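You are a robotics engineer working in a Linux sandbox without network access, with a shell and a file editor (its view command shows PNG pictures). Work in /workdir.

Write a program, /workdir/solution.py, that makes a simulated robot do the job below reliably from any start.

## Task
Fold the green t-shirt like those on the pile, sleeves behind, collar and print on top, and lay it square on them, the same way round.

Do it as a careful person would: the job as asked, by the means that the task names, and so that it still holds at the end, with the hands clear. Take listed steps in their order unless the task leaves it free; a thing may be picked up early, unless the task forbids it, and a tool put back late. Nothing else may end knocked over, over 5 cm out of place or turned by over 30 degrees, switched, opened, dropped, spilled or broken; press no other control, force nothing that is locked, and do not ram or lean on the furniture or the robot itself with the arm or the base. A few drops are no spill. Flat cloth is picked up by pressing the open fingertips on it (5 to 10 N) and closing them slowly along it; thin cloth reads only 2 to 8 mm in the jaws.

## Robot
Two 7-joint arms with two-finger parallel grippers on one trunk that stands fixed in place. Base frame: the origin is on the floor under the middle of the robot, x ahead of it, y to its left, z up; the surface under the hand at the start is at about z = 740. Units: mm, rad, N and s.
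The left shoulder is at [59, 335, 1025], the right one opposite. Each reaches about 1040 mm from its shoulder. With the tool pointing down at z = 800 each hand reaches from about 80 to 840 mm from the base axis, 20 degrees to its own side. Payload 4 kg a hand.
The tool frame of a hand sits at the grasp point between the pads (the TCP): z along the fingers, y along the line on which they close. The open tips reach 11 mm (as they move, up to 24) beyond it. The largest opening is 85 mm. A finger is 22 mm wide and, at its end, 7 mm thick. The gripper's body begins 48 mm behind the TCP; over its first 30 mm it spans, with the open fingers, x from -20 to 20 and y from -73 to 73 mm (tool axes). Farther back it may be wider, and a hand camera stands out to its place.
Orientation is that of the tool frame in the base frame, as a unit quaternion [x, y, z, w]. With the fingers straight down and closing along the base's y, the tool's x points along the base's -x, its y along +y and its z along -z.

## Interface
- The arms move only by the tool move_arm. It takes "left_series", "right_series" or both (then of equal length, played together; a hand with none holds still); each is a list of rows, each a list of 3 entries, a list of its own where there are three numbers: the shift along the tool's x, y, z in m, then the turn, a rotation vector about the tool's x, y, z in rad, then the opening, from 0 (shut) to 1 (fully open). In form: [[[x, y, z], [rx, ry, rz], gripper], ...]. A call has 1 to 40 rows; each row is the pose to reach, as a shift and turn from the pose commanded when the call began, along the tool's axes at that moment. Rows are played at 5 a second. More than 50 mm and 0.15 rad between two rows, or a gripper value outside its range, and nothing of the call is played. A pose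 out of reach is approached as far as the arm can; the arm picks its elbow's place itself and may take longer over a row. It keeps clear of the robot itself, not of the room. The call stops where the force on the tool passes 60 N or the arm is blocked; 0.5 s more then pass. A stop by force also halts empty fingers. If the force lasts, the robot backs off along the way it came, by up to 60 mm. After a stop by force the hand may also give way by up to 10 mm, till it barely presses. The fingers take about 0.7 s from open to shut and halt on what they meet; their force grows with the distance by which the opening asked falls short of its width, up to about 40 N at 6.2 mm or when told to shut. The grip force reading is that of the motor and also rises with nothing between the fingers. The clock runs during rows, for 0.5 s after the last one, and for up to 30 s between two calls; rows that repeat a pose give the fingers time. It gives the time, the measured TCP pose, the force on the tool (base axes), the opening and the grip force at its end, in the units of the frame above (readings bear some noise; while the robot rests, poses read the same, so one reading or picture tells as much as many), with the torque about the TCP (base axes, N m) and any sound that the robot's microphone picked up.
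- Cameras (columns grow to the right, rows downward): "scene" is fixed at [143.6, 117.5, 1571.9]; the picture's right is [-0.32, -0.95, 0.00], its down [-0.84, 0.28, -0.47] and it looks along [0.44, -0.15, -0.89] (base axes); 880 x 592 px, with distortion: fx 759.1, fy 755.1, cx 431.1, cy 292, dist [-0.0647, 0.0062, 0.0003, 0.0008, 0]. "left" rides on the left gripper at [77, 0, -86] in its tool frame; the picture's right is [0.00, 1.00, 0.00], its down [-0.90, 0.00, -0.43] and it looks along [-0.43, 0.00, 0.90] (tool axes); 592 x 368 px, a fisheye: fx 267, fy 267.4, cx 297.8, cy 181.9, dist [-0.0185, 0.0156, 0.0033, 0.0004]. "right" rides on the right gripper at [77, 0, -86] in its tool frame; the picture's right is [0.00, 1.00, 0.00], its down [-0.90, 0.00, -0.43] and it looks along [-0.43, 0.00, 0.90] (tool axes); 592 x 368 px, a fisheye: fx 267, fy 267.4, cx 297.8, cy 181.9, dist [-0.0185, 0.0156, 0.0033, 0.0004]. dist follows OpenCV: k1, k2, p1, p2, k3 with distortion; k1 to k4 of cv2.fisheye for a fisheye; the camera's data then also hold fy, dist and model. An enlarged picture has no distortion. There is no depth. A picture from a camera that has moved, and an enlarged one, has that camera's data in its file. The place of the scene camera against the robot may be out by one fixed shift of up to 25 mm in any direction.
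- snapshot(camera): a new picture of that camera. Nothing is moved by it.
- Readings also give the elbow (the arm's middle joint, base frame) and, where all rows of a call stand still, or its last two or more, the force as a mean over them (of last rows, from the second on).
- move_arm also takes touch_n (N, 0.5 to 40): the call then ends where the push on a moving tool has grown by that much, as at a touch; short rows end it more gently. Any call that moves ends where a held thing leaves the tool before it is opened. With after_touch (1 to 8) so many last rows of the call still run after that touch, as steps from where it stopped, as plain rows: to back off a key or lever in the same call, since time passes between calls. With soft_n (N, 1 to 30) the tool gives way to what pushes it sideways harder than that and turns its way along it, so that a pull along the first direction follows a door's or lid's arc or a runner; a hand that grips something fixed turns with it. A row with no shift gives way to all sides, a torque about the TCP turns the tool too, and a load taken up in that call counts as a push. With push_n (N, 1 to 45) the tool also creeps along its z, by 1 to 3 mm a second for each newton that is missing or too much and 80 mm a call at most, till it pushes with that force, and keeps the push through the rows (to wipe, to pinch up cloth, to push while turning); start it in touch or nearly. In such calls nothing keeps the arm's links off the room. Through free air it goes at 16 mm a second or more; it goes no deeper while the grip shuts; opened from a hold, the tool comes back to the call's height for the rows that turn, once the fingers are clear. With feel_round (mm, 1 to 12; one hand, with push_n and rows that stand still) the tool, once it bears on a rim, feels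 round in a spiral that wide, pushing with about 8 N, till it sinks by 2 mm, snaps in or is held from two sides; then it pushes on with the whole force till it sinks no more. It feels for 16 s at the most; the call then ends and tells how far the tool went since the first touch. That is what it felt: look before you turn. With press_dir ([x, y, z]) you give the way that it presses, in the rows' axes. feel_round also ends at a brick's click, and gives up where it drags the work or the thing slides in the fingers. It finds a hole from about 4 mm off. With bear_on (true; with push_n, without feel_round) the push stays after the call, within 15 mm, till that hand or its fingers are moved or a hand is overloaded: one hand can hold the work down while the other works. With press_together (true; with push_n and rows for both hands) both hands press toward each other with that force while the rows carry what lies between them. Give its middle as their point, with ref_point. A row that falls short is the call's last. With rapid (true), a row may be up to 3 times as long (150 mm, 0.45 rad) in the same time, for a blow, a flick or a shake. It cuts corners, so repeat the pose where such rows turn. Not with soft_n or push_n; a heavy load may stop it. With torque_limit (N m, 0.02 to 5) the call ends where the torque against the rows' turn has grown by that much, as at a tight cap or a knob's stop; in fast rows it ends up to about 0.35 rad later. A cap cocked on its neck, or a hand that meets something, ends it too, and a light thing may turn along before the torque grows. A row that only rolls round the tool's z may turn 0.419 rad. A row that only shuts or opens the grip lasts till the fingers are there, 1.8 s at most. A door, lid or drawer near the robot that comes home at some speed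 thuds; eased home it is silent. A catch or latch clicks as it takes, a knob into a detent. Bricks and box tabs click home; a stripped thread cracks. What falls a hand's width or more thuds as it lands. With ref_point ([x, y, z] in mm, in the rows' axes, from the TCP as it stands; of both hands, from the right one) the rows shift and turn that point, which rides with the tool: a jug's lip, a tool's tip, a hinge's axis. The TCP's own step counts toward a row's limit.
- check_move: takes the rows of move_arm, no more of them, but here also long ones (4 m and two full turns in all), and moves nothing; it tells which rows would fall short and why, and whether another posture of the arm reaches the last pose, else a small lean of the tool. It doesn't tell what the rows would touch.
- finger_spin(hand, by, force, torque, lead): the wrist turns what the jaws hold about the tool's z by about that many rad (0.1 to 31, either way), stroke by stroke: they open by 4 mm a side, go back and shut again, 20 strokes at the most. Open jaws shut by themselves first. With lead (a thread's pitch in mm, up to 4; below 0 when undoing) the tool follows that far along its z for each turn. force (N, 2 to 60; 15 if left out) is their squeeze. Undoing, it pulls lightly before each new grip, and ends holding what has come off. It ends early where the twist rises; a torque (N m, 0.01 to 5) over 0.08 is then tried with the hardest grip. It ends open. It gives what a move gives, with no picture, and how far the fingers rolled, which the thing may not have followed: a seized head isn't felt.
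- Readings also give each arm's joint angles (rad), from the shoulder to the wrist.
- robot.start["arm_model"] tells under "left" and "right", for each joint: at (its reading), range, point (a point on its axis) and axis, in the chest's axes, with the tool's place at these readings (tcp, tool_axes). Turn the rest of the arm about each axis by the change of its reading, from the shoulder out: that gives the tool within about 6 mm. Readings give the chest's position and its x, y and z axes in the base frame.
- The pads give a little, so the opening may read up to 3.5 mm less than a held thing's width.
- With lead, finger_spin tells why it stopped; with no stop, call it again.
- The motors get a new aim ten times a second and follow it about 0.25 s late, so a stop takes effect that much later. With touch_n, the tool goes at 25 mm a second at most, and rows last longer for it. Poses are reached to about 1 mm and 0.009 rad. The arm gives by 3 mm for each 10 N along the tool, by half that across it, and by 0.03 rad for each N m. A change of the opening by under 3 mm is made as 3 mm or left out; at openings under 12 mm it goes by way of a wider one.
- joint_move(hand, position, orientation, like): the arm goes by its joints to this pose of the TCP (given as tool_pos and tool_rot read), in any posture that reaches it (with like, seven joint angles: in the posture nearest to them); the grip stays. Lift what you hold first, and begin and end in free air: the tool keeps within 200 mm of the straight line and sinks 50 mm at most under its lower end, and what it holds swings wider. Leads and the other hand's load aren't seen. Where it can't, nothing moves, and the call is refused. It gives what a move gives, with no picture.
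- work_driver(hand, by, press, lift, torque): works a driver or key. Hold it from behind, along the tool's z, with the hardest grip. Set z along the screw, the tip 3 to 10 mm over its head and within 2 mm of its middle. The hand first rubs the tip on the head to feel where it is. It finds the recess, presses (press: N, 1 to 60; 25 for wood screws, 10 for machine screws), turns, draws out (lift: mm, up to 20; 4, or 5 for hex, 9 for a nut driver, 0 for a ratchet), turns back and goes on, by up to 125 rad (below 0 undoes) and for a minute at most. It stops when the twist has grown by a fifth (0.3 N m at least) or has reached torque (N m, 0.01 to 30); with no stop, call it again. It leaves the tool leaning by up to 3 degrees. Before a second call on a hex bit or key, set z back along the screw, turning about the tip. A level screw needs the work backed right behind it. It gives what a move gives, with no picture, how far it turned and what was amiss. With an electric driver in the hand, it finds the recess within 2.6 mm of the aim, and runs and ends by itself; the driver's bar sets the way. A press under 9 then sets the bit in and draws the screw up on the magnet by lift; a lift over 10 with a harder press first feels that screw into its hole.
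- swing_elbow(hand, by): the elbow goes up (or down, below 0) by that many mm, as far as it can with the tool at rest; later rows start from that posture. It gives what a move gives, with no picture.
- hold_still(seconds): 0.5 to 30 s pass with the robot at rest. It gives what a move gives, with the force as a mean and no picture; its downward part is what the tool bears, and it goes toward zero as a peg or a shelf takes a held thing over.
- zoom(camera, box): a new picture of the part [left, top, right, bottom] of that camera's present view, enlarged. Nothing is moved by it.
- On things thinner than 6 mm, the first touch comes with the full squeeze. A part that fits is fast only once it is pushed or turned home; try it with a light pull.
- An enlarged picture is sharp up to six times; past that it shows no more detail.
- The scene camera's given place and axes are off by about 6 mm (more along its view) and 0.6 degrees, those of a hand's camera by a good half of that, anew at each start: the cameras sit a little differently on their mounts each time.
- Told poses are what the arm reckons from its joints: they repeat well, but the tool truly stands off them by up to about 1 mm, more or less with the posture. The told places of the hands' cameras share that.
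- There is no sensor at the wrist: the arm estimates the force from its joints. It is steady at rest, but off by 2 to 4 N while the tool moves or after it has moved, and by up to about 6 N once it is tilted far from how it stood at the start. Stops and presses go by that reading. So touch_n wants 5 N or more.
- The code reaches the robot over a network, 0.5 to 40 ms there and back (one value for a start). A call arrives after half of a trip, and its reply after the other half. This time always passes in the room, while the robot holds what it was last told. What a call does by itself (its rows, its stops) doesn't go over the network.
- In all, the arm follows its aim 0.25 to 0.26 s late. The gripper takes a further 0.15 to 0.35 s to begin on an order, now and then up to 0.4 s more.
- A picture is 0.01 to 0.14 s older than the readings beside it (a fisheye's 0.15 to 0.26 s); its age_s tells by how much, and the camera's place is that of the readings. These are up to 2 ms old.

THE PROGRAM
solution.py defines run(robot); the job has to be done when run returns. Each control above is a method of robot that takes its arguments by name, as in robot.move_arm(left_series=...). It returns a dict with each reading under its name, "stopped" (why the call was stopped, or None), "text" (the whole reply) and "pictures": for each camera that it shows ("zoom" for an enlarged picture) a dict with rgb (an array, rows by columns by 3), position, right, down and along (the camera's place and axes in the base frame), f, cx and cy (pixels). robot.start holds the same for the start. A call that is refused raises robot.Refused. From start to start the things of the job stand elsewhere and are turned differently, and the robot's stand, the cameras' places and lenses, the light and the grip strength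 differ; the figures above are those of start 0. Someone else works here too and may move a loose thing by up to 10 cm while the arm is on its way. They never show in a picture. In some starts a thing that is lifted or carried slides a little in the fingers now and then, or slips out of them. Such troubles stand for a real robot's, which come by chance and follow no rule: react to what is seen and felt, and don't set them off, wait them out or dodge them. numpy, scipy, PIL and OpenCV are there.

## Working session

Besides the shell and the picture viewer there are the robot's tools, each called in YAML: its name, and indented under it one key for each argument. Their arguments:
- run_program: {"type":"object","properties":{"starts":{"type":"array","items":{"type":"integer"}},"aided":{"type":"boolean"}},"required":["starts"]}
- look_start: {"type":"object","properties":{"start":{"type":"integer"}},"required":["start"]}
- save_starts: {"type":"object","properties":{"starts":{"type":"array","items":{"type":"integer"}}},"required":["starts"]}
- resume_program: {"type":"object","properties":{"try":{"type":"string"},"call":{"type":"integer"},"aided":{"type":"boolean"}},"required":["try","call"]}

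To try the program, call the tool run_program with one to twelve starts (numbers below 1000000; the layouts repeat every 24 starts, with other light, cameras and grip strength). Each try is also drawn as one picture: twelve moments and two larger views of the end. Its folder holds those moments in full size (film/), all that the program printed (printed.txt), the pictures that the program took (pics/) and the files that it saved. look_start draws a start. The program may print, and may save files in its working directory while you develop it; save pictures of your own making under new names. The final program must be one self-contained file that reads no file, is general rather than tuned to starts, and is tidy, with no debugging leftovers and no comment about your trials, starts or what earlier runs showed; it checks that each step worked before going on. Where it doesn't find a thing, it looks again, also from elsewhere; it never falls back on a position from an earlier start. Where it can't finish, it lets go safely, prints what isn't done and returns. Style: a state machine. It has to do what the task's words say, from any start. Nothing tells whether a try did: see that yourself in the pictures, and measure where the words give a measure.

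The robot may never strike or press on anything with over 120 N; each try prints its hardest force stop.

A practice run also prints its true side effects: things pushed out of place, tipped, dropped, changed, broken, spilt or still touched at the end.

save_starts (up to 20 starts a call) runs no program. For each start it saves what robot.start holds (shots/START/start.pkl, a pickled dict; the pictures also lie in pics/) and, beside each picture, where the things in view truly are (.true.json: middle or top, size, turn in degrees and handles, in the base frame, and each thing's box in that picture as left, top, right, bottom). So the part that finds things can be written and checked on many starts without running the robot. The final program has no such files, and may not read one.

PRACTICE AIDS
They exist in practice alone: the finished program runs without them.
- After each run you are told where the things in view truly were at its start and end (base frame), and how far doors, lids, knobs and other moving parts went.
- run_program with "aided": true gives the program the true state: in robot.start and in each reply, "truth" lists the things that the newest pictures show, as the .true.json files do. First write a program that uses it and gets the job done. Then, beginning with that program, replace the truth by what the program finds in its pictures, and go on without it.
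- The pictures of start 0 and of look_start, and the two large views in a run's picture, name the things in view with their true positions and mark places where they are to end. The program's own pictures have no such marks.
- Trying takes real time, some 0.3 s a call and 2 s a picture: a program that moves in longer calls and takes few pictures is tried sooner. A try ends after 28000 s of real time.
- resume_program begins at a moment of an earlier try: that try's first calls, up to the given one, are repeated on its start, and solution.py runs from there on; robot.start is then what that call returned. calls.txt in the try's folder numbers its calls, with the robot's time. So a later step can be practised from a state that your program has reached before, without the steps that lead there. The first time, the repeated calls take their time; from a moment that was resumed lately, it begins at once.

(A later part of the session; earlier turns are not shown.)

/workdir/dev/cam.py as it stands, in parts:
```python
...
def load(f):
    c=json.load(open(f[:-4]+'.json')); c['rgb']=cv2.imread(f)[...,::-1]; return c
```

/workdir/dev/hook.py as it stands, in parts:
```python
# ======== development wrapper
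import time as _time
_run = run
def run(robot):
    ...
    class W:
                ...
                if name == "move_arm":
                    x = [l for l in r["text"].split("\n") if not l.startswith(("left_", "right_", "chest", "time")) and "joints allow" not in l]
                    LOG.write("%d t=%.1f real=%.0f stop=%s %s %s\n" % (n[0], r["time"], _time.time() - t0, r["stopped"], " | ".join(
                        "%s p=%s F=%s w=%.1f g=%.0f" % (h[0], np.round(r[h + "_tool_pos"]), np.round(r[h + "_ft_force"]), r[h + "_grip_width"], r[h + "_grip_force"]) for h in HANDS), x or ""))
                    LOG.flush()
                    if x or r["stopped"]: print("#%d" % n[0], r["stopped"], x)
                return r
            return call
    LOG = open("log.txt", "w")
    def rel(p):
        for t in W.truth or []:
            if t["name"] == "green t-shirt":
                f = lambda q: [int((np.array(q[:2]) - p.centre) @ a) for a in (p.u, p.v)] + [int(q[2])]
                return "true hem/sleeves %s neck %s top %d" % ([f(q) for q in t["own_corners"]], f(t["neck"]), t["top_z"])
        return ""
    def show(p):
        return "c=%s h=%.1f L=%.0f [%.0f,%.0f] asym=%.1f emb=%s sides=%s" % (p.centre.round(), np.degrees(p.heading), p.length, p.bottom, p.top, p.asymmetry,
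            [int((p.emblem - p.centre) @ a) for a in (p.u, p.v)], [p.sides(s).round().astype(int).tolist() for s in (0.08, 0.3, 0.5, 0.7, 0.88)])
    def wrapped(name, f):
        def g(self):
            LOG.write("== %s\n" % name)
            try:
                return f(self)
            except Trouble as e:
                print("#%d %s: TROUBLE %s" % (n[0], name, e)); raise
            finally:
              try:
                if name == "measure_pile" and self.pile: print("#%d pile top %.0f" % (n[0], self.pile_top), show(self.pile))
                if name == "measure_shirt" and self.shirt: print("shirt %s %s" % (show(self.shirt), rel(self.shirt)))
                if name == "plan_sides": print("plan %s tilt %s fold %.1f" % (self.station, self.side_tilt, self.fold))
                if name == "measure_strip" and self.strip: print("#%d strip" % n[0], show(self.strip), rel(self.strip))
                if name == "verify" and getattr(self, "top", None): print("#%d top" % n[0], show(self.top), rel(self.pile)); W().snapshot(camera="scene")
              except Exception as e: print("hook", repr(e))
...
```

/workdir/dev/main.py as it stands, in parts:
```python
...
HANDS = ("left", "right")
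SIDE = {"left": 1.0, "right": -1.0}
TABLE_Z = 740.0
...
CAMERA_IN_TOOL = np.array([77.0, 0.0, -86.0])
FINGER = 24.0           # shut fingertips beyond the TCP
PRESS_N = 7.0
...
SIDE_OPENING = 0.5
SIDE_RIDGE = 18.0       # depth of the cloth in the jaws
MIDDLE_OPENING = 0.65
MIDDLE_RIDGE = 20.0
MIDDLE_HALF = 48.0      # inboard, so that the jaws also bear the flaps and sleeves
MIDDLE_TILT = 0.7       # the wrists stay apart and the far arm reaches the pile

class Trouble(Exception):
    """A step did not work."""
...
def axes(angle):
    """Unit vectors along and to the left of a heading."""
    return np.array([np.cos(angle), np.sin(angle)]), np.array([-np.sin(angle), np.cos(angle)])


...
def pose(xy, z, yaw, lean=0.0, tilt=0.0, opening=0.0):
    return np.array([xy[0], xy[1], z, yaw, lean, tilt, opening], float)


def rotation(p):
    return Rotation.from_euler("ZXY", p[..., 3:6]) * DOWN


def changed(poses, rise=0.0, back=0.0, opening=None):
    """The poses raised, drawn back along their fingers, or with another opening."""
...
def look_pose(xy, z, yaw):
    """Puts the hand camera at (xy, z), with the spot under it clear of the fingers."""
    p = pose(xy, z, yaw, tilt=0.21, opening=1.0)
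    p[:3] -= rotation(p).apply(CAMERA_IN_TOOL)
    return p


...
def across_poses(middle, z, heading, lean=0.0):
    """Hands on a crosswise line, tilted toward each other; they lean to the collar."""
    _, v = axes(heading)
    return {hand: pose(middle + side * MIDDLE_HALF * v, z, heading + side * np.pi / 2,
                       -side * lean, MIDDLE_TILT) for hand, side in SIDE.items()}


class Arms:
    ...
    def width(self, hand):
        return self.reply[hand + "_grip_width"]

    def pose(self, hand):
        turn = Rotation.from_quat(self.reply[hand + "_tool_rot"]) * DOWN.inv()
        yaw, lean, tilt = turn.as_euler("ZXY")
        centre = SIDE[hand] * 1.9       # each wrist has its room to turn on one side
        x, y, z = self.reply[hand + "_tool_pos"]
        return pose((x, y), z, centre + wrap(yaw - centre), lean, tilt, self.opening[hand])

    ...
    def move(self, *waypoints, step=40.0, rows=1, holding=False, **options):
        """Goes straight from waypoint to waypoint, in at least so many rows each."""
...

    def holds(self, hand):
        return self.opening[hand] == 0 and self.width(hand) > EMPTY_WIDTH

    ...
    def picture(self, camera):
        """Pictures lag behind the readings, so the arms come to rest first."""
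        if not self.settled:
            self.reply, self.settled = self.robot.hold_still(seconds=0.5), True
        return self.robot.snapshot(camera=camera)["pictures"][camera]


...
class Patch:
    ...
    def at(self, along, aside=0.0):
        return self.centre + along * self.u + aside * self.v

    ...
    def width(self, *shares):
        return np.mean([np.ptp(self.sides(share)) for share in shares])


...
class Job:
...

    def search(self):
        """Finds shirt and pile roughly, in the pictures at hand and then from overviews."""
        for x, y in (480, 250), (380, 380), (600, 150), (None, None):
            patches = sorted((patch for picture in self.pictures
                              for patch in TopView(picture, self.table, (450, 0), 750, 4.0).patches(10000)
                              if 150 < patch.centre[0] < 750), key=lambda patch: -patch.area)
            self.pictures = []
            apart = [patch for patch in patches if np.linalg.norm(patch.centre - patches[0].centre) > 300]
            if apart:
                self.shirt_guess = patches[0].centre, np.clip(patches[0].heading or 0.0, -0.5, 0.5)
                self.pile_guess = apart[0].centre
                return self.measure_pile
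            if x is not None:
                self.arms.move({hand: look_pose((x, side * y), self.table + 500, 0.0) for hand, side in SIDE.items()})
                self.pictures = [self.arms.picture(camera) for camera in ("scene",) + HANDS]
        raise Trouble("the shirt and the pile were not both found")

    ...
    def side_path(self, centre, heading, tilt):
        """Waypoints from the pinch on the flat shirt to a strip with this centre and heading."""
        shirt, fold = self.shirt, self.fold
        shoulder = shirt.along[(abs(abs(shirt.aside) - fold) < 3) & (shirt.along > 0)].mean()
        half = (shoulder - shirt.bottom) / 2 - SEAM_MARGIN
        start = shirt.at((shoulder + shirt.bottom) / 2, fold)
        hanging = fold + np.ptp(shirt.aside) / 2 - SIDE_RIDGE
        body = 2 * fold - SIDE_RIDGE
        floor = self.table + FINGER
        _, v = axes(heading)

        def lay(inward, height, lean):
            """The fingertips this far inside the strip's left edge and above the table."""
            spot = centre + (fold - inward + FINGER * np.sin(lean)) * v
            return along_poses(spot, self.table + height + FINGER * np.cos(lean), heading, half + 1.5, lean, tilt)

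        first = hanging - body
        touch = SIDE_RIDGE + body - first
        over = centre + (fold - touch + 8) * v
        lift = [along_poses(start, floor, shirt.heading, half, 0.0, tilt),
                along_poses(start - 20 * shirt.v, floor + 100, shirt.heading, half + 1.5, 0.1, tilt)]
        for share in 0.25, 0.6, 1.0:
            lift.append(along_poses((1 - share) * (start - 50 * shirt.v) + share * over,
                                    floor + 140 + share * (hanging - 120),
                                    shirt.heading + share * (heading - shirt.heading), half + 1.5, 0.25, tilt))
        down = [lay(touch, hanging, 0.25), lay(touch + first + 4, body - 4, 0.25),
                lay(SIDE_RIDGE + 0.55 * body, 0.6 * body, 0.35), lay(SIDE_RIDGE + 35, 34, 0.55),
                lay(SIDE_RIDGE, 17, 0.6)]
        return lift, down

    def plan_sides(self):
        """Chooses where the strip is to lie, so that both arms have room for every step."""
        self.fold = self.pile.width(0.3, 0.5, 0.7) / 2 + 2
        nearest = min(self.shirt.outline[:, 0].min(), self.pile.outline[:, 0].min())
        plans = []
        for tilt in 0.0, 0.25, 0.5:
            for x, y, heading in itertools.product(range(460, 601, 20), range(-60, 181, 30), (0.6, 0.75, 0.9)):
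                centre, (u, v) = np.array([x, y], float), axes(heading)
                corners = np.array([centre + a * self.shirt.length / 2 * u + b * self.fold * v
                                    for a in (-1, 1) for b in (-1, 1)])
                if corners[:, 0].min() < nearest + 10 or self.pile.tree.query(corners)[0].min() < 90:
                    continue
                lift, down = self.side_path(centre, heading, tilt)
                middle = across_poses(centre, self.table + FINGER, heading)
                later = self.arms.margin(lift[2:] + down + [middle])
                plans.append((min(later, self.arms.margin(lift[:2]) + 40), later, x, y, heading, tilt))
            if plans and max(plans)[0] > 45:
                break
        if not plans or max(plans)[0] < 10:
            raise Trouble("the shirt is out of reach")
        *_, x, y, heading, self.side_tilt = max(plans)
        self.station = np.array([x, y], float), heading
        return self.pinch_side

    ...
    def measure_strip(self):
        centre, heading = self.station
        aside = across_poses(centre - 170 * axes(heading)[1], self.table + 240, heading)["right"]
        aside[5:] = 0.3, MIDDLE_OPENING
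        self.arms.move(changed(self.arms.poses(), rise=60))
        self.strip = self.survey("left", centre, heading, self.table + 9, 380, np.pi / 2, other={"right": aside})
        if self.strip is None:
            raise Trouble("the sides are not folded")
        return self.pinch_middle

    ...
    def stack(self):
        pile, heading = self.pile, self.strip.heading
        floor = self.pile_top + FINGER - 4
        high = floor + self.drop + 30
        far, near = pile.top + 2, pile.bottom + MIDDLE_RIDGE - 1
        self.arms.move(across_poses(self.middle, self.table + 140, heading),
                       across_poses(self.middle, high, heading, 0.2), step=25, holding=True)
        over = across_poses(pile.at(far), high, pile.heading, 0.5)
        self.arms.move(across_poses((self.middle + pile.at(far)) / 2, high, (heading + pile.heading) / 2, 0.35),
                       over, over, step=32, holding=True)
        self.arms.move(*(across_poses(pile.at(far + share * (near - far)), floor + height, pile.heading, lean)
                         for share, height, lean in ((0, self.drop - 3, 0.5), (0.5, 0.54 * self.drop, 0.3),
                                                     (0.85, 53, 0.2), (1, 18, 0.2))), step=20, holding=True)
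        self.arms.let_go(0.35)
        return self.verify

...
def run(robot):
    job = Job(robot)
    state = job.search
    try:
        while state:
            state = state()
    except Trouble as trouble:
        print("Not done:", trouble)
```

View /workdir/start0/pics/000_scene.png

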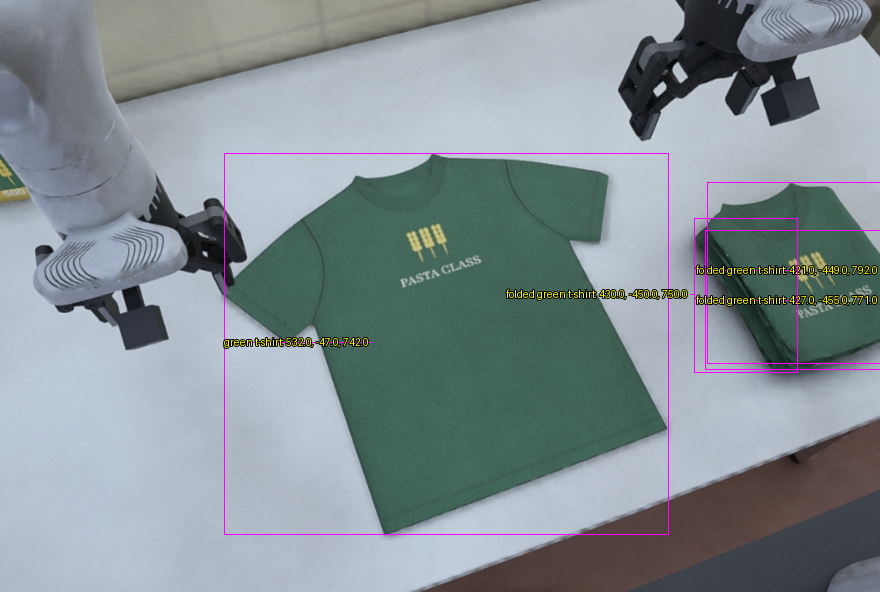

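View /workdir/runs/009_start2/film.png

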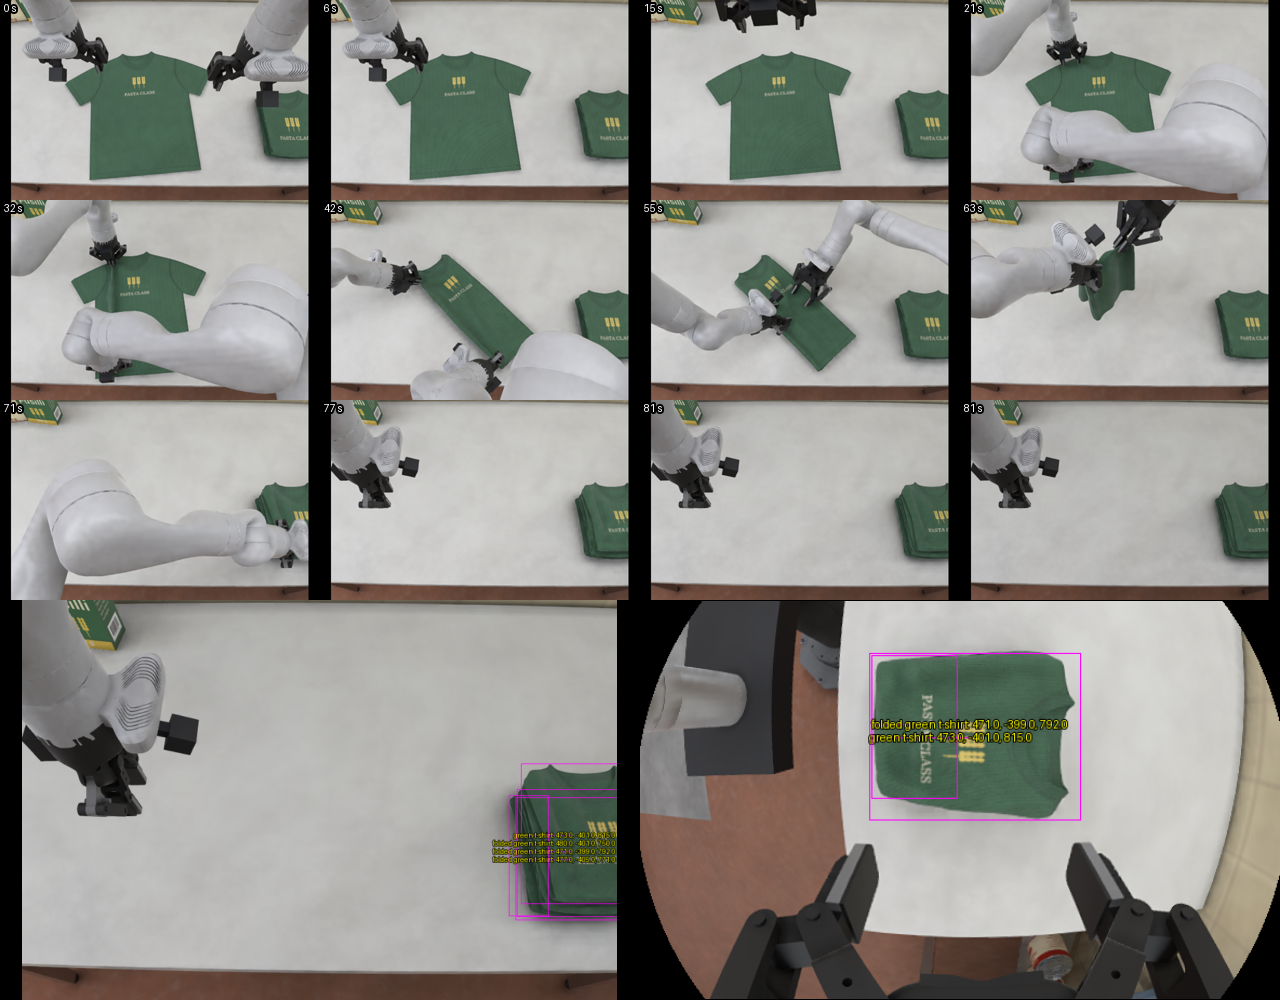

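```bash
cd /workdir; python3 - <<'E'
import pickle,numpy as np
np.set_printoptions(precision=2,suppress=True,linewidth=160)
for i in range(24):
    s=pickle.load(open(f'shots/{i}/start.pkl','rb'))
    print(i,np.array(s['left_joint angles']),np.array(s['right_joint angles']),np.array(s['left_tool_pos']),np.array(s['right_tool_pos']),np.array(s['left_elbow']).round(),np.array(s['chest position']).round())
print(s['arm_model']['left']['range']); print(s['arm_model']['left']['axis'],s['arm_model']['left']['point'])
E
```

```text
0 [-0.19  0.43 -0.62  1.54  0.26  1.25  2.68] [-0.47  0.55 -1.18  1.41  0.51  1.51  2.46] [ 493.  229. 1003.] [ 489.6 -235.8 1060.8] [ 228.  369. 1409.] [  -0.   -0. 1025.]
1 [-0.61  0.44 -1.11  1.5   0.4   1.44  2.63] [-0.25  0.56 -0.87  1.5   0.44  1.28  2.48] [ 467.1  278.2 1060.7] [ 504.3 -200.8  985.3] [ 198.  437. 1408.] [  -0.   -0. 1025.]
2 [-0.12  0.47 -0.65  1.41  0.28  1.36  2.61] [-0.1   0.34 -0.77  1.44  0.23  1.46  2.47] [ 506.5  196.5 1027.7] [ 434.3 -151.1 1079.4] [ 245.  359. 1402.] [  -0.   -0. 1025.]
3 [-0.1   0.46 -0.55  1.53  0.25  1.22  2.66] [ 0.06  0.37 -0.64  1.42  0.22  1.42  2.44] [500.6 211.3 986.8] [ 443.1 -122.6 1063. ] [ 242.  355. 1403.] [   0.   -0. 1025.]
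4 [-0.3   0.41 -0.71  1.56  0.28  1.28  2.69] [-0.26  0.55 -0.92  1.4   0.43  1.4   2.48] [ 483.6  247.5 1012.3] [ 506.4 -197.2 1027.6] [ 216.  386. 1412.] [   0.   -0. 1025.]
5 [-0.45  0.44 -0.96  1.46  0.36  1.43  2.62] [-0.01  0.35 -0.7   1.4   0.23  1.47  2.46] [ 481.1  252.5 1054.9] [ 439.8 -135.4 1080.8] [ 214.  413. 1408.] [   0.   -0. 1025.]
6 [ 0.85  0.23  1.05  1.59 -0.2   1.44 -2.92] [-0.04  0.56 -0.7   1.3   0.35  1.41  2.5 ] [ 439.2  320.  1079.8] [ 522.  -150.9 1026.4] [ 133.  259. 1433.] [   0.   -0. 1025.]
7 [ 0.51  0.52  0.81  1.5  -0.38  1.29 -2.8 ] [-0.12  0.33 -0.77  1.5   0.23  1.41  2.49] [534.3 328.4 989.2] [ 431.2 -158.6 1066.7] [ 248.  232. 1389.] [  -0.   -0. 1025.]
8 [-0.49  0.68 -1.03  1.46  0.59  1.33  2.57] [ 0.22  0.62 -0.49  1.16  0.28  1.42  2.47] [540.1 290.4 974.7] [ 536.7  -84.5 1015.1] [ 285.  461. 1355.] [  -0.    0. 1025.]
9 [-0.62  0.44 -1.1   1.53  0.39  1.42  2.63] [-0.41  0.58 -1.05  1.55  0.52  1.31  2.44] [ 464.9  280.  1053.6] [ 493.5 -227.8  991.5] [ 196.  438. 1408.] [   0.    0. 1025.]
10 [-0.25  0.55 -0.88  1.45  0.43  1.34  2.48] [-0.53  0.38 -1.25  1.55  0.36  1.47  2.41] [ 506.   198.4 1008.7] [ 413.7 -200.6 1077.6] [ 266.  391. 1387.] [   0.    0. 1025.]
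11 [-0.11  0.52 -0.69  1.43  0.33  1.32  2.55] [-0.2   0.31 -0.84  1.48  0.23  1.45  2.5 ] [ 511.6  184.5 1006.4] [ 427.5 -169.9 1080.8] [ 262.  360. 1393.] [   0.    0. 1025.]
12 [-0.78  0.85 -1.46  1.51  0.84  1.52  2.46] [ 0.68  0.31 -0.1   1.49  0.03  1.34  2.36] [517.  355.9 989.3] [ 375.1  -32.  1043.3] [ 274.  556. 1308.] [   0.    0. 1025.]
13 [ 0.62  0.54  1.04  1.38 -0.46  1.47 -2.74] [ 0.07  0.61 -0.59  1.35  0.34  1.29  2.47] [ 535.9  326.1 1039.1] [ 528.9 -125.7  977.6] [ 246.  209. 1382.] [   0.   -0. 1025.]
14 [ 0.59  0.55  1.06  1.62 -0.5   1.27 -2.58] [ 0.34  0.4  -0.34  1.34  0.13  1.43  2.47] [507.7 367.2 975.9] [ 452.3  -82.2 1059.8] [ 251.  213. 1381.] [   0.    0. 1025.]
15 [-0.23  0.5  -0.79  1.46  0.36  1.32  2.55] [-0.47  0.55 -1.17  1.42  0.51  1.5   2.47] [ 502.6  206.7 1011.7] [ 489.4 -236.  1056.5] [ 252.  381. 1396.] [   0.   -0. 1025.]
16 [ 0.6   0.41  1.06  1.43 -0.36  1.5  -2.7 ] [ 0.34  0.38 -0.33  1.32  0.12  1.45  2.48] [ 494.3  368.6 1076.4] [ 451.3  -87.4 1070.8] [ 208.  238. 1408.] [   0.    0. 1025.]
17 [-0.62  0.55 -1.22  1.58  0.52  1.38  2.49] [ 0.24  0.45 -0.51  1.41  0.22  1.34  2.38] [ 471.5  270.  1020.7] [ 453.1  -78.6 1025.4] [ 229.  462. 1387.] [  -0.    0. 1025.]
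18 [-0.1   0.38 -0.47  1.48  0.17  1.32  2.76] [-0.33  0.56 -0.98  1.47  0.47  1.36  2.46] [ 491.   232.4 1031.9] [ 501.3 -209.9 1009.8] [ 210.  352. 1417.] [   0.   -0. 1025.]
19 [-0.19  0.51 -0.73  1.5   0.35  1.26  2.56] [-0.25  0.55 -0.87  1.46  0.42  1.33  2.49] [503.7 202.9 991.8] [ 505.2 -200.4 1004. ] [ 257.  375. 1394.] [   0.    0. 1025.]
20 [-0.12  0.46 -0.64  1.41  0.27  1.36  2.62] [-0.43  0.58 -1.14  1.46  0.53  1.44  2.43] [ 505.   200.2 1030.7] [ 494.8 -224.5 1031.1] [ 241.  359. 1404.] [  -0.   -0. 1025.]
21 [-0.64  0.46 -1.18  1.49  0.43  1.47  2.6 ] [-0.02  0.55 -0.64  1.38  0.33  1.32  2.51] [ 465.3  280.3 1066.1] [ 520.8 -156.5  999.5] [ 200.  447. 1404.] [  -0.    0. 1025.]
22 [-0.04  0.35 -0.38  1.43  0.13  1.39  2.8 ] [-0.07  0.52 -0.68  1.35  0.33  1.38  2.53] [ 491.9  231.3 1054.5] [ 516.6 -169.  1024.7] [ 202.  341. 1421.] [   0.   -0. 1025.]
23 [-0.54  0.5  -1.05  1.61  0.45  1.29  2.56] [-0.19  0.53 -0.83  1.38  0.39  1.4   2.51] [ 473.7  266.8 1004. ] [ 509.4 -189.  1029.2] [ 224.  439. 1397.] [   0.   -0. 1025.]
[[-3.05433, 3.05433], [-2.19911, 2.19911], [-3.05433, 3.05433], [0.03491, 2.53073], [-3.05433, 3.05433], [-2.04204, 2.04204], [-3.05433, 3.05433]]
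[[0.0, 0.0, -1.0], [-0.514, 0.8578, 0.0], [0.4108, 0.2462, 0.8778], [0.3992, 0.8171, -0.416], [0.8018, -0.5312, -0.2738], [0.5527, 0.8334, 0.0017], [0.0007, 0.0016, -1.0]] [[60.0, 330.0, -128.4], [57.2, 334.6, 0.0], [140.4, 391.9, 184.7], [224.3, 438.5, 372.0], [388.8, 322.5, 317.6], [473.7, 266.1, 288.6], [473.7, 266.2, 121.1]]
```

```bash
cd /workdir; for r in 005 006 007; do echo == $r; cut -c1-330 runs/${r}_start15/printed.txt | tail -12; done; cat dev/e4.py | head -70
```

```text
== 005
    []
cam        t=59.3 real=162 stop=None l p=[559.8 299.2 899.7] F=[-0.7, 0.0, 0.3] w=41.5 g=0 | r p=[ 521.3  -99.7 1060.2] F=[1.3, -2.0, 0.4] w=4.4 g=21
carry      t=62.5 real=189 stop=None l p=[559.8 299.7 899.9] F=[-0.6, -0.1, 0.4] w=41.5 g=0 | r p=[ 484.7 -399.  1059.3] F=[0.4, 1.1, 0.8] w=4.4 g=21
    []
lay        t=64.9 real=211 stop=None l p=[559.8 299.7 899.9] F=[0.1, -0.1, 0.4] w=41.5 g=0 | r p=[ 380.3 -398.7  935.3] F=[-0.3, -2.5, 0.4] w=4.4 g=21
    []
lay        t=67.0 real=235 stop=None l p=[559.8 299.7 899.9] F=[0.2, -0.2, 0.3] w=41.5 g=0 | r p=[ 284.4 -399.5  835.9] F=[3.0, 1.2, 5.6] w=4.8 g=21
    []
open       t=68.3 real=249 stop=None l p=[559.8 299.7 899.9] F=[0.2, -0.3, 0.4] w=41.5 g=0 | r p=[ 281.4 -398.6  833.6] F=[-0.7, 0.4, 0.2] w=33.7 g=0
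    []
up         t=71.0 real=258 stop=None l p=[559.8 299.6 900. ] F=[-0.6, -0.6, 0.4] w=41.5 g=0 | r p=[ 419.6 -398.4 1100.1] F=[1.8, 0.1, 0.3] w=85.3 g=0
    []
== 006
up         t=32.0 real=180 stop=None l p=[511.5 284.5 900.9] F=[0.7, 0.5, -0.6] w=50.7 g=0 | r p=[284.3 -41.  900. ] F=[1.9, -1.4, -1.4] w=50.7 g=0
look       t=35.4 real=183 stop=None l p=[336.5 165.2 959.9] F=[-1.2, 0.1, 0.9] w=50.7 g=0 | r p=[664.4 -63.5 959.4] F=[0.5, -0.6, 1.2] w=51.3 g=0
above      t=37.7 real=194 stop=None l p=[444.1  92.9 778.1] F=[0.5, -1.1, -0.4] w=50.7 g=0 | r p=[559.3  14.  777.7] F=[-0.2, 0.5, -1.0] w=50.7 g=0
press      t=39.2 real=203 stop=None l p=[449.2  89.4 768.7] F=[-1.2, 0.7, -0.6] w=50.7 g=0 | r p=[553.1  18.  765.2] F=[2.2, -1.5, 2.3] w=51.3 g=0
close      t=42.6 real=249 stop=None l p=[452.7  87.5 768.6] F=[-0.6, 1.2, 7.4] w=6.5 g=14 | r p=[552.5  20.8 767.8] F=[1.0, 0.1, 8.1] w=5.4 g=13
lift       t=46.3 real=303 stop=None l p=[ 444.8   94.3 1055.8] F=[0.7, -0.5, -0.1] w=6.5 g=13 | r p=[ 560.9   11.6 1053.7] F=[-0.1, 0.9, -0.3] w=5.1 g=20
carry      t=51.6 real=348 stop=None l p=[ 486.2 -327.8 1061.1] F=[0.4, -0.9, -1.7] w=6.5 g=13 | r p=[ 486.7 -469.7 1058.9] F=[0.3, 0.5, -1.8] w=4.8 g=20
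lay        t=54.2 real=379 stop=None l p=[ 379.9 -327.4  934.8] F=[-0.1, -1.3, -1.2] w=6.5 g=13 | r p=[ 380.  -469.3  934.5] F=[1.7, -0.2, -1.6] w=4.8 g=21
lay        t=57.2 real=422 stop=None l p=[ 277.9 -328.6  840.3] F=[0.5, -1.8, 1.4] w=6.5 g=13 | r p=[ 278.4 -469.9  840.5] F=[2.1, -1.3, 0.0] w=4.8 g=21
open       t=58.5 real=438 stop=None l p=[ 278.  -328.5  839.1] F=[-0.3, 0.2, -0.3] w=30.3 g=0 | r p=[ 277.6 -469.8  839.7] F=[1.6, -2.3, 0.5] w=29.6 g=0
up         t=59.5 real=446 stop=None l p=[ 270.7 -293.   900.8] F=[-0.7, -0.3, 0.5] w=30.3 g=0 | r p=[ 271.3 -504.7  900.7] F=[0.2, -0.8, 0.0] w=29.6 g=0
clear      t=63.0 real=449 stop=None l p=[ 450.2   99.4 1000.5] F=[-1.7, -0.8, 0.1] w=85.3 g=0 | r p=[ 371.4 -459.6 1079.9] F=[-0.1, -1.1, -0.7] w=85.3 g=0
== 007
above      t=38.1 real=5 stop=None l p=[463.1  80.6 776.3] F=[0.2, -0.3, -0.3] w=54.1 g=0 | r p=[541.3  26.4 775.2] F=[1.3, -1.8, -2.8] w=54.1 g=0
press      t=40.1 real=17 stop=None l p=[462.8  79.9 765.1] F=[0.2, -0.1, 7.4] w=54.4 g=1 | r p=[541.8  26.5 765.1] F=[0.7, -0.6, 6.9] w=54.7 g=1
close      t=43.4 real=43 stop=None l p=[463.6  79.6 767.4] F=[-0.8, 1.1, 7.2] w=6.8 g=14 | r p=[542.4  26.7 768.2] F=[2.3, -1.4, 8.0] w=8.2 g=15
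lift       t=46.5 real=68 stop=None l p=[ 464.1   81.7 1055.8] F=[0.6, -2.1, -1.7] w=6.5 g=13 | r p=[ 539.6   25.1 1054. ] F=[1.4, -0.5, -0.9] w=7.1 g=14
TRUTH hem/sleeves [[5, 59, 829], [-9, -12, 835], [-6, 34, 894], [24, -40, 923]] neck [37, 5, 843] top 1056.0
carry      t=50.6 real=99 stop=None l p=[ 487.  -350.9 1061.1] F=[-1.1, -1.5, -2.5] w=6.5 g=12 | r p=[ 489.3 -445.6 1060.1] F=[2.0, -0.7, 0.5] w=7.1 g=14
TRUTH hem/sleeves [[135, 56, 835], [121, -15, 842], [118, 30, 901], [155, -39, 931]] neck [160, 5, 852] top 1062.0
lay        t=55.6 real=141 stop=None l p=[ 279.1 -351.3  839.7] F=[-0.3, -0.6, 1.0] w=6.5 g=13 | r p=[ 276.5 -447.3  840.4] F=[2.1, -1.8, -0.4] w=7.1 g=14
open       t=56.8 real=151 stop=None l p=[ 277.7 -351.   839.4] F=[-1.1, -0.2, 0.1] w=30.3 g=0 | r p=[ 278.  -447.5  840.6] F=[2.2, -1.6, 0.0] w=29.9 g=0
up         t=57.9 real=159 stop=None l p=[ 270.  -300.4  900.2] F=[-0.1, -0.1, -0.7] w=30.3 g=0 | r p=[ 271.2 -497.7  900.1] F=[3.2, -2.9, 0.6] w=29.9 g=0
clear      t=61.2 real=164 stop=None l p=[ 450.4   99.9 1001.2] F=[0.3, -0.6, 0.0] w=85.3 g=0 | r p=[ 371.  -457.5 1030.9] F=[0.7, -0.4, 0.3] w=85.3 g=0
TRUTH hem/sleeves [[102, 67, 810], [83, -28, 824], [41, 31, 813], [26, -38, 828]] neck [100, -1, 812] top 841.0
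def run(robot):
    A = Arms(robot)
    t = [x for x in robot.start["truth"] if x["name"] == "green t-shirt"][0]
    pile = max([x for x in robot.start["truth"] if x["name"].startswith("folded")], key=lambda x: x["centre"][2])
    neck = np.array(t["neck"]); c = np.array(t["centre"])
    yaw = np.arctan2(*(neck - c)[1::-1]); u, v = axes(yaw)
    off = {"left": 0, "right": -np.pi}
    def line(mid, ang, z, lean=0.0, g=0.0, half=199):
        d, n = axes(ang)
        return {h: (np.r_[mid[:2], z] + SG[h] * half * d, tool(ang + off[h], -n[:2] * lean), g) for h in HANDS}
    A.go({"right": [(None, tool(-1.6), 0.5), (None, tool(yaw - np.pi), 0.5)]}, "turn", turn=0.4)
    m0 = neck - 220 * u + 95 * v
    both(A, [line(m0, yaw, 860, 0, 0.5, 198), line(m0, yaw, 768, 0, 0.5, 198)], "above")
    pinch(A, 0.5)
    psi = np.radians(55); U, V = axes(psi); C = np.array([500, 50, 0.0])
    E = C + 95 * V
    mm = m0 - 70 * v; m1 = E - 10 * V
    ls = [line(m0 - 30 * v, yaw, 880), line(mm, yaw, 980)]
    for s in np.linspace(0, 1, 7)[1:]:
        ls.append(line(mm + (m1 - mm) * s, yaw + (psi - yaw) * s, 980 + 140 * s))
    ls += [line(E - 18 * V, psi, 764 + 337), line(E - 193 * V, psi, 764 + 162)]
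    both(A, ls, "lift", step=25)
    both(A, [line(E - 135 * V, psi, 902, 0.1), line(E - 80 * V, psi, 864, 0.25), line(E - 30 * V, psi, 814, 0.45), line(E, psi, 777, 0.6)], "back", step=20)
    both(A, [line(E, psi, 777, 0.6, 0.25)], "open")
    both(A, [line(E + 30 * V, psi, 820, 0.6, 0.25), line(E + 30 * V, psi, 900, 0, 0.6)], "up")
    both(A, [cross(C, psi, 960, 200, 0, 0, 0.6)], "look")
    A.snap("scene", "left", "right")
    M = C + 4 * U
    both(A, [cross(M, psi, 860, 70, g=0.6), cross(M, psi, 778, 70, g=0.6)], "above")
    pinch(A, 0.6)
    A.snap("scene", "left", "right")
    both(A, [cross(M, psi, 880, 71), cross(M, psi, 1060, 71, lean=0.2)], "lift", step=25)
    A.snap("scene", "left", "right")
    p = np.array(pile["centre"]); X = np.array([1.0, 0, 0])
    F = p + 115 * X
    both(A, [cross((M + F) / 2, psi / 2, 1060, 71, lean=0.35), cross(F, 0, 1060, 71, lean=0.5)], "carry", step=25)
    A.snap("scene", "left", "right")
    both(A, [cross(F, 0, 1028, 71, lean=0.5), cross(F - 106 * X, 0, 935, 71, lean=0.3)], "lay", step=20)
    A.snap("scene", "left", "right")
    both(A, [cross(F - 176 * X, 0, 875, 71, lean=0.2), cross(F - 208 * X, 0, 840, 71, lean=0.2)], "lay", step=20)
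    A.snap("scene", "left", "right")
    both(A, [cross(F - 208 * X, 0, 840, 71, lean=0.2, g=0.35)], "open")
    both(A, [cross(F - 215 * X, 0, 900, 105, lean=0.2, g=0.35)], "up")
    A.go({"left": [(np.array([450, 100, 1000.]), tool(0), 1)], "right": [(p * [1, 1, 0] + [0, -60, 1080], tool(-np.pi / 2), 1)]}, "clear")
    A.snap("scene", "right")
```

```bash
cd /workdir; python3 - <<'E'
s=open('dev/main.py').read()
s=s.replace('''SIDE_RIDGE = 18.0       # depth of the cloth in the jaws
''','''SIDE_RIDGE = 18.0       # depth of the cloth in the jaws
FOLD_INSET = 1.0        # of the fold line from the pile's half width
LANDING = 20.0          # length that the turn of the far fold and the sleeve take up
LEAD = 25.0             # the hands run ahead of the sleeve, so that it trails smoothly
''')
s=s.replace('''    def holds(self, hand):''','''    def untwist(self, hand):
        """Brings the arm into the posture with the elbow out and room for the wrist to turn."""
        joints = self.reply[hand + "_joint angles"]
        if joints[2] < 0 < joints[6]:
            return
        goal = self.pose(hand)
        goal[2:6] = max(goal[2], TABLE_Z + 280), SIDE[hand] * np.pi / 2, 0.0, 0.0
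        try:
            self.reply = self.robot.joint_move(hand=hand, position=goal[:3].tolist(),
                                               orientation=rotation(goal).as_quat().tolist(), like=POSTURE)
        except self.robot.Refused as refusal:
            raise Trouble("the %s arm cannot be turned round (%s)" % (hand, refusal)) from refusal
        self.settled = False

    def holds(self, hand):''')
s=s.replace('''FINGER = 24.0 ''','''POSTURE = [-0.3, 0.45, -0.8, 1.5, 0.35, 1.35, 1.0]
FINGER = 24.0 ''')
s=s.replace('''    def search(self):''','''    def prepare(self):
        for hand in HANDS:
            self.arms.untwist(hand)
        return self.search

    def search(self):''')
s=s.replace("state = job.search","state = job.prepare")
s=s.replace('''        touch = SIDE_RIDGE + body - first
''','''        touch = SIDE_RIDGE + body - first + LANDING
''')
s=s.replace('''        down = [lay(touch, hanging, 0.25), lay(touch + first + 4, body - 4, 0.25),
''','''        down = [lay(touch - 5, hanging + 10, 0.25), lay(touch + 40 + LEAD, hanging - 40, 0.25),
                lay(touch + first - LANDING / 2 + 4, body + LANDING / 2 - 4, 0.25),
''')
s=s.replace("self.fold = self.pile.width(0.3, 0.5, 0.7) / 2 + 2","self.fold = self.pile.width(0.3, 0.5, 0.7) / 2 - FOLD_INSET")
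s=s.replace('''        aside = across_poses(centre - 170 * axes(heading)[1], self.table + 240, heading)["right"]
        aside[5:] = 0.3, MIDDLE_OPENING
''','''        aside = look_pose(self.pile.centre, self.pile_top + 320, self.pile.heading - np.pi / 2)
''')
s=s.replace("far, near = pile.top + 2, pile.bottom + MIDDLE_RIDGE - 1","far, near = pile.top + 2 + SHIFT, pile.bottom + MIDDLE_RIDGE - 1 + SHIFT")
s=s.replace('''MIDDLE_RIDGE = 20.0
''','''MIDDLE_RIDGE = 20.0
SHIFT = -7.0
''')
open('dev/main.py','w').write(s)

h=open('dev/hook.py').read()
h=h.replace('''    LOG = open("log.txt", "w")
''','''    LOG = open("log.txt", "w")
    import os, pickle
    print(os.getcwd())
    key = os.getcwd().split("start")[-1]
    if key in VARIANTS: globals().update(VARIANTS[key]); print("variant", VARIANTS[key])
    def side_views(job):
        p = job.pile; A = job.arms
        for q in (pose(p.at(0, 235), job.pile_top + 25, p.heading + np.pi / 2, 0, 1.25, 1.0),):
            try:
                A.move({"left": changed({"left": q}, rise=120)["left"]}, {"left": q}); A.picture("left"); W().zoom(camera="left", box=[150, 60, 450, 250])
            except Exception as e: print("side view", repr(e))
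''')
h=h.replace('''W().snapshot(camera="scene")''','''W().snapshot(camera="scene"); SIDEVIEW and side_views(self)''')
h=h.replace('''import time as _time
''','''import time as _time
''')
open('dev/hook.py','w').write(h)
E
cat > dev/mk.sh <<'E'
#!/bin/bash
# usage: mk.sh "python assignments"
cd /workdir; cat dev/main.py dev/hook.py > solution.py; printf 'VARIANTS = {}\nSIDEVIEW = True\n%s\n' "$1" >> solution.py; python3 -c "import ast;ast.parse(open('/workdir/solution.py').read())"
E
chmod +x dev/mk.sh; dev/mk.sh 'VARIANTS={"7":dict(LEAD=0),"13":dict(LANDING=5,MIDDLE_HALF=40)}'; cat runs/009_start2/calls.txt | head -5 | cut -c1-200
```

```text
1 3.5 s move_arm
2 4.5 s hold_still
3 4.5 s snapshot
4 4.6 s snapshot
5 5.7 s move_arm
```

run_program:
  starts: [0,7,13]
  aided: true

```text
start 0: the program ran to its end; ended at 288 s after 164 calls; force stops 0; side effects: none; picture: runs/010_start0/film.png
truly, at the start (base frame, mm): green t-shirt middle [532.0, -47.0, 742.0], its own corners (two of the hem, then the upper outer ends) [[297.0, 115.0, 742.0], [304.0, -218.0, 742.0], [652.0, -296.0, 742.0], [642.0, 208.0, 743.0]], the middle of its top edge [735.0, -42.0, 742.0], 100% lying open; folded green t-shirt middle [421.0, -449.0, 792.0], turned -90.0 degrees; folded green t-shirt middle [427.0, -455.0, 771.0], turned -89.0 degrees; folded green t-shirt middle [430.0, -450.0, 750.0], turned -91.0 degrees
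truly, at the end (base frame, mm): green t-shirt middle [407.0, -448.0, 816.0], its own corners (two of the hem, then the upper outer ends) [[498.0, -419.0, 823.0], [507.0, -483.0, 809.0], [466.0, -439.0, 810.0], [458.0, -490.0, 830.0]], the middle of its top edge [514.0, -448.0, 809.0], 26% lying open; folded green t-shirt middle [419.0, -449.0, 792.0], turned -90.0 degrees; folded green t-shirt middle [428.0, -451.0, 750.0], turned -91.0 degrees; folded green t-shirt middle [425.0, -455.0, 771.0], turned -89.0 degrees
 strip c=[523.  35.] h=50.2 L=446 [-217,229] asym=3.4 emb=[112, 6] sides=[[-86, 88], [-89, 88], [-92, 89], [-91, 90], [-84, 92]] true hem/sleeves [[-214, 15, 742], [-214, -25, 742], [111, 56, 741], [128, -52, 753]] neck [211, 2, 742] top 771
#81 strip c=[523.  35.] h=50.2 L=446 [-217,229] asym=3.4 emb=[112, 6] sides=[[-86, 88], [-89, 88], [-92, 89], [-90, 90], [-85, 92]] true hem/sleeves [[-214, 15, 742], [-214, -24, 742], [111, 56, 741], [128, -52, 753]] neck [211, 2, 742] top 771
#90 strip c=[523.  35.] h=50.2 L=446 [-217,229] asym=3.4 emb=[112, 7] sides=[[-86, 88], [-89, 88], [-92, 89], [-91, 90], [-85, 92]] true hem/sleeves [[-214, 15, 742], [-214, -24, 742], [111, 56, 741], [128, -52, 753]] neck [211, 3, 742] top 771
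#99 strip c=[523.  35.] h=50.2 L=447 [-217,229] asym=3.4 emb=[112, 7] sides=[[-86, 88], [-89, 88], [-92, 89], [-91, 90], [-84, 92]] true hem/sleeves [[-214, 15, 742], [-214, -25, 742], [111, 56, 741], [128, -52, 753]] neck [211, 2, 742] top 771
#108 strip c=[523.  35.] h=50.2 L=446 [-217,229] asym=3.4 emb=[112, 7] sides=[[-86, 88], [-89, 88], [-92, 89], [-90, 90], [-84, 92]] true hem/sleeves [[-214, 15, 742], [-214, -24, 742], [111, 56, 741], [128, -52, 753]] neck [211, 2, 742] top 771
#117 strip c=[523.  35.] h=50.2 L=447 [-217,229] asym=3.4 emb=[112, 6] sides=[[-86, 88], [-89, 88], [-92, 89], [-91, 90], [-85, 91]] true hem/sleeves [[-214, 15, 742], [-214, -25, 742], [111, 56, 741], [128, -52, 753]] neck [211, 2, 742] top 771
#126 strip c=[523.  35.] h=50.2 L=446 [-217,229] asym=3.4 emb=[112, 7] sides=[[-86, 88], [-89, 88], [-92, 89], [-91, 90], [-85, 91]] true hem/sleeves [[-214, 15, 742], [-214, -25, 742], [111, 56, 741], [128, -52, 753]] neck [211, 2, 742] top 771
#135 strip c=[523.  35.] h=50.2 L=446 [-217,229] asym=3.4 emb=[112, 7] sides=[[-86, 88], [-89, 88], [-92, 89], [-91, 90], [-85, 92]] true hem/sleeves [[-214, 15, 742], [-214, -25, 742], [111, 56, 741], [128, -53, 753]] neck [211, 2, 742] top 771
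#144 strip c=[523.  35.] h=50.2 L=446 [-217,229] asym=3.4 emb=[112, 7] sides=[[-86, 88], [-89, 88], [-92, 89], [-91, 90], [-85, 92]] true hem/sleeves [[-214, 15, 742], [-214, -25, 742], [111, 56, 741], [128, -53, 753]] neck [211, 2, 742] top 771
The shirt is folded and lies on the pile.
#159 top c=[ 414. -451.] h=0.3 L=221 [-110,112] asym=3.1 emb=[-3, 8] sides=[[-79, 86], [-90, 90], [-96, 96], [-106, 104], [-97, 101]] true hem/sleeves [[80, 25, 823], [87, -38, 809], [47, 6, 810], [38, -44, 830]] neck [95, -3, 809] top 845
real 752 s

start 7: the program ran to its end; ended at 96 s after 48 calls; force stops 0; side effects: none; picture: runs/010_start7/film.png
truly, at the start (base frame, mm): green t-shirt middle [546.0, 90.0, 742.0], its own corners (two of the hem, then the upper outer ends) [[369.0, 314.0, 742.0], [277.0, -6.0, 742.0], [587.0, -184.0, 743.0], [726.0, 301.0, 743.0]], the middle of its top edge [741.0, 34.0, 742.0], 100% lying open; folded green t-shirt middle [421.0, -349.0, 792.0], turned -90.0 degrees; folded green t-shirt middle [427.0, -355.0, 771.0], turned -89.0 degrees; folded green t-shirt middle [430.0, -351.0, 750.0], turned -91.0 degrees; fusilli box middle [887.0, 530.0, 832.0], turned -99.0 degrees
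truly, at the end (base frame, mm): green t-shirt middle [401.0, -349.0, 818.0], its own corners (two of the hem, then the upper outer ends) [[486.0, -295.0, 809.0], [499.0, -361.0, 806.0], [443.0, -329.0, 816.0], [443.0, -401.0, 832.0]], the middle of its top edge [504.0, -360.0, 807.0], 25% lying open; folded green t-shirt middle [419.0, -349.0, 792.0], turned -90.0 degrees; folded green t-shirt middle [428.0, -351.0, 750.0], turned -92.0 degrees; folded green t-shirt middle [425.0, -355.0, 771.0], turned -89.0 degrees
/workdir/runs/010_start7
variant {'LEAD': 0}
#11 pile top 789 c=[ 415. -351.] h=1.3 L=222 [-108,114] asym=1.0 emb=[-1, 2] sides=[[-86, 86], [-89, 88], [-90, 91], [-91, 91], [-91, 91]]
shirt c=[547.  95.] h=-16.0 L=442 [-223,220] asym=0.8 emb=[99, 0] sides=[[-163, 163], [-163, 163], [-163, 164], [-245, 245], [-174, 173]] true hem/sleeves [[-231, 161, 742], [-231, -171, 742], [115, -256, 743], [115, 247, 743]] neck [203, -4, 742] top 748
plan (array([580.,  30.]), 0.6) tilt 0.5 fold 89.1
#28 strip c=[577.  29.] h=34.9 L=435 [-209,226] asym=2.3 emb=[113, -8] sides=[[-84, 85], [-85, 85], [-86, 83], [-82, 81], [-79, 84]] true hem/sleeves [[-213, 32, 742], [-215, -6, 742], [111, 42, 741], [130, -56, 746]] neck [213, -6, 742] top 768
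The shirt is folded and lies on the pile.
#43 top c=[ 408. -352.] h=2.0 L=221 [-108,113] asym=1.9 emb=[-3, -11] sides=[[-84, 86], [-88, 88], [-93, 93], [-96, 98], [-95, 92]] true hem/sleeves [[72, 54, 809], [83, -11, 806], [28, 21, 816], [26, -50, 832]] neck [88, -10, 807] top 842
real 450 s

start 13: the program ran to its end; ended at 100 s after 51 calls; force stops 0; side effects: none; picture: runs/010_start13/film.png
truly, at the start (base frame, mm): green t-shirt middle [507.0, 91.0, 742.0], its own corners (two of the hem, then the upper outer ends) [[270.0, 250.0, 742.0], [282.0, -83.0, 742.0], [631.0, -157.0, 743.0], [613.0, 348.0, 743.0]], the middle of its top edge [710.0, 99.0, 742.0], 100% lying open; folded green t-shirt middle [421.0, -349.0, 792.0], turned -90.0 degrees; folded green t-shirt middle [427.0, -355.0, 771.0], turned -89.0 degrees; folded green t-shirt middle [430.0, -350.0, 750.0], turned -91.0 degrees
truly, at the end (base frame, mm): green t-shirt middle [403.0, -347.0, 818.0], its own corners (two of the hem, then the upper outer ends) [[488.0, -329.0, 822.0], [487.0, -370.0, 814.0], [464.0, -318.0, 815.0], [457.0, -381.0, 833.0]], the middle of its top edge [513.0, -349.0, 807.0], 26% lying open; folded green t-shirt middle [421.0, -349.0, 792.0], turned -90.0 degrees; folded green t-shirt middle [430.0, -350.0, 750.0], turned -91.0 degrees; folded green t-shirt middle [427.0, -355.0, 771.0], turned -89.0 degrees
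/workdir/runs/010_start13
variant {'LANDING': 5, 'MIDDLE_HALF': 40}
#14 pile top 798 c=[ 412. -351.] h=1.3 L=222 [-108,114] asym=0.9 emb=[-1, 2] sides=[[-86, 86], [-88, 88], [-90, 91], [-91, 91], [-90, 91]]
shirt c=[501.  92.] h=1.8 L=443 [-223,220] asym=0.7 emb=[100, 0] sides=[[-163, 164], [-164, 164], [-164, 165], [-245, 245], [-175, 176]] true hem/sleeves [[-225, 164, 742], [-223, -168, 742], [122, -253, 743], [120, 252, 743]] neck [209, 0, 742] top 748
plan (array([580.,  30.]), 0.6) tilt 0.5 fold 88.9
#31 strip c=[578.  32.] h=34.0 L=437 [-212,226] asym=2.4 emb=[112, 1] sides=[[-85, 85], [-87, 86], [-91, 87], [-88, 86], [-82, 87]] true hem/sleeves [[-213, 22, 742], [-207, -13, 742], [123, 62, 741], [127, -51, 745]] neck [215, 0, 742] top 767
The shirt is folded and lies on the pile.
#46 top c=[ 404. -352.] h=1.5 L=234 [-111,123] asym=2.4 emb=[2, 3] sides=[[-87, 86], [-88, 89], [-92, 94], [-97, 95], [-86, 83]] true hem/sleeves [[76, 19, 822], [74, -21, 814], [52, 31, 815], [44, -31, 833]] neck [101, 0, 807] top 844
real 445 s
```

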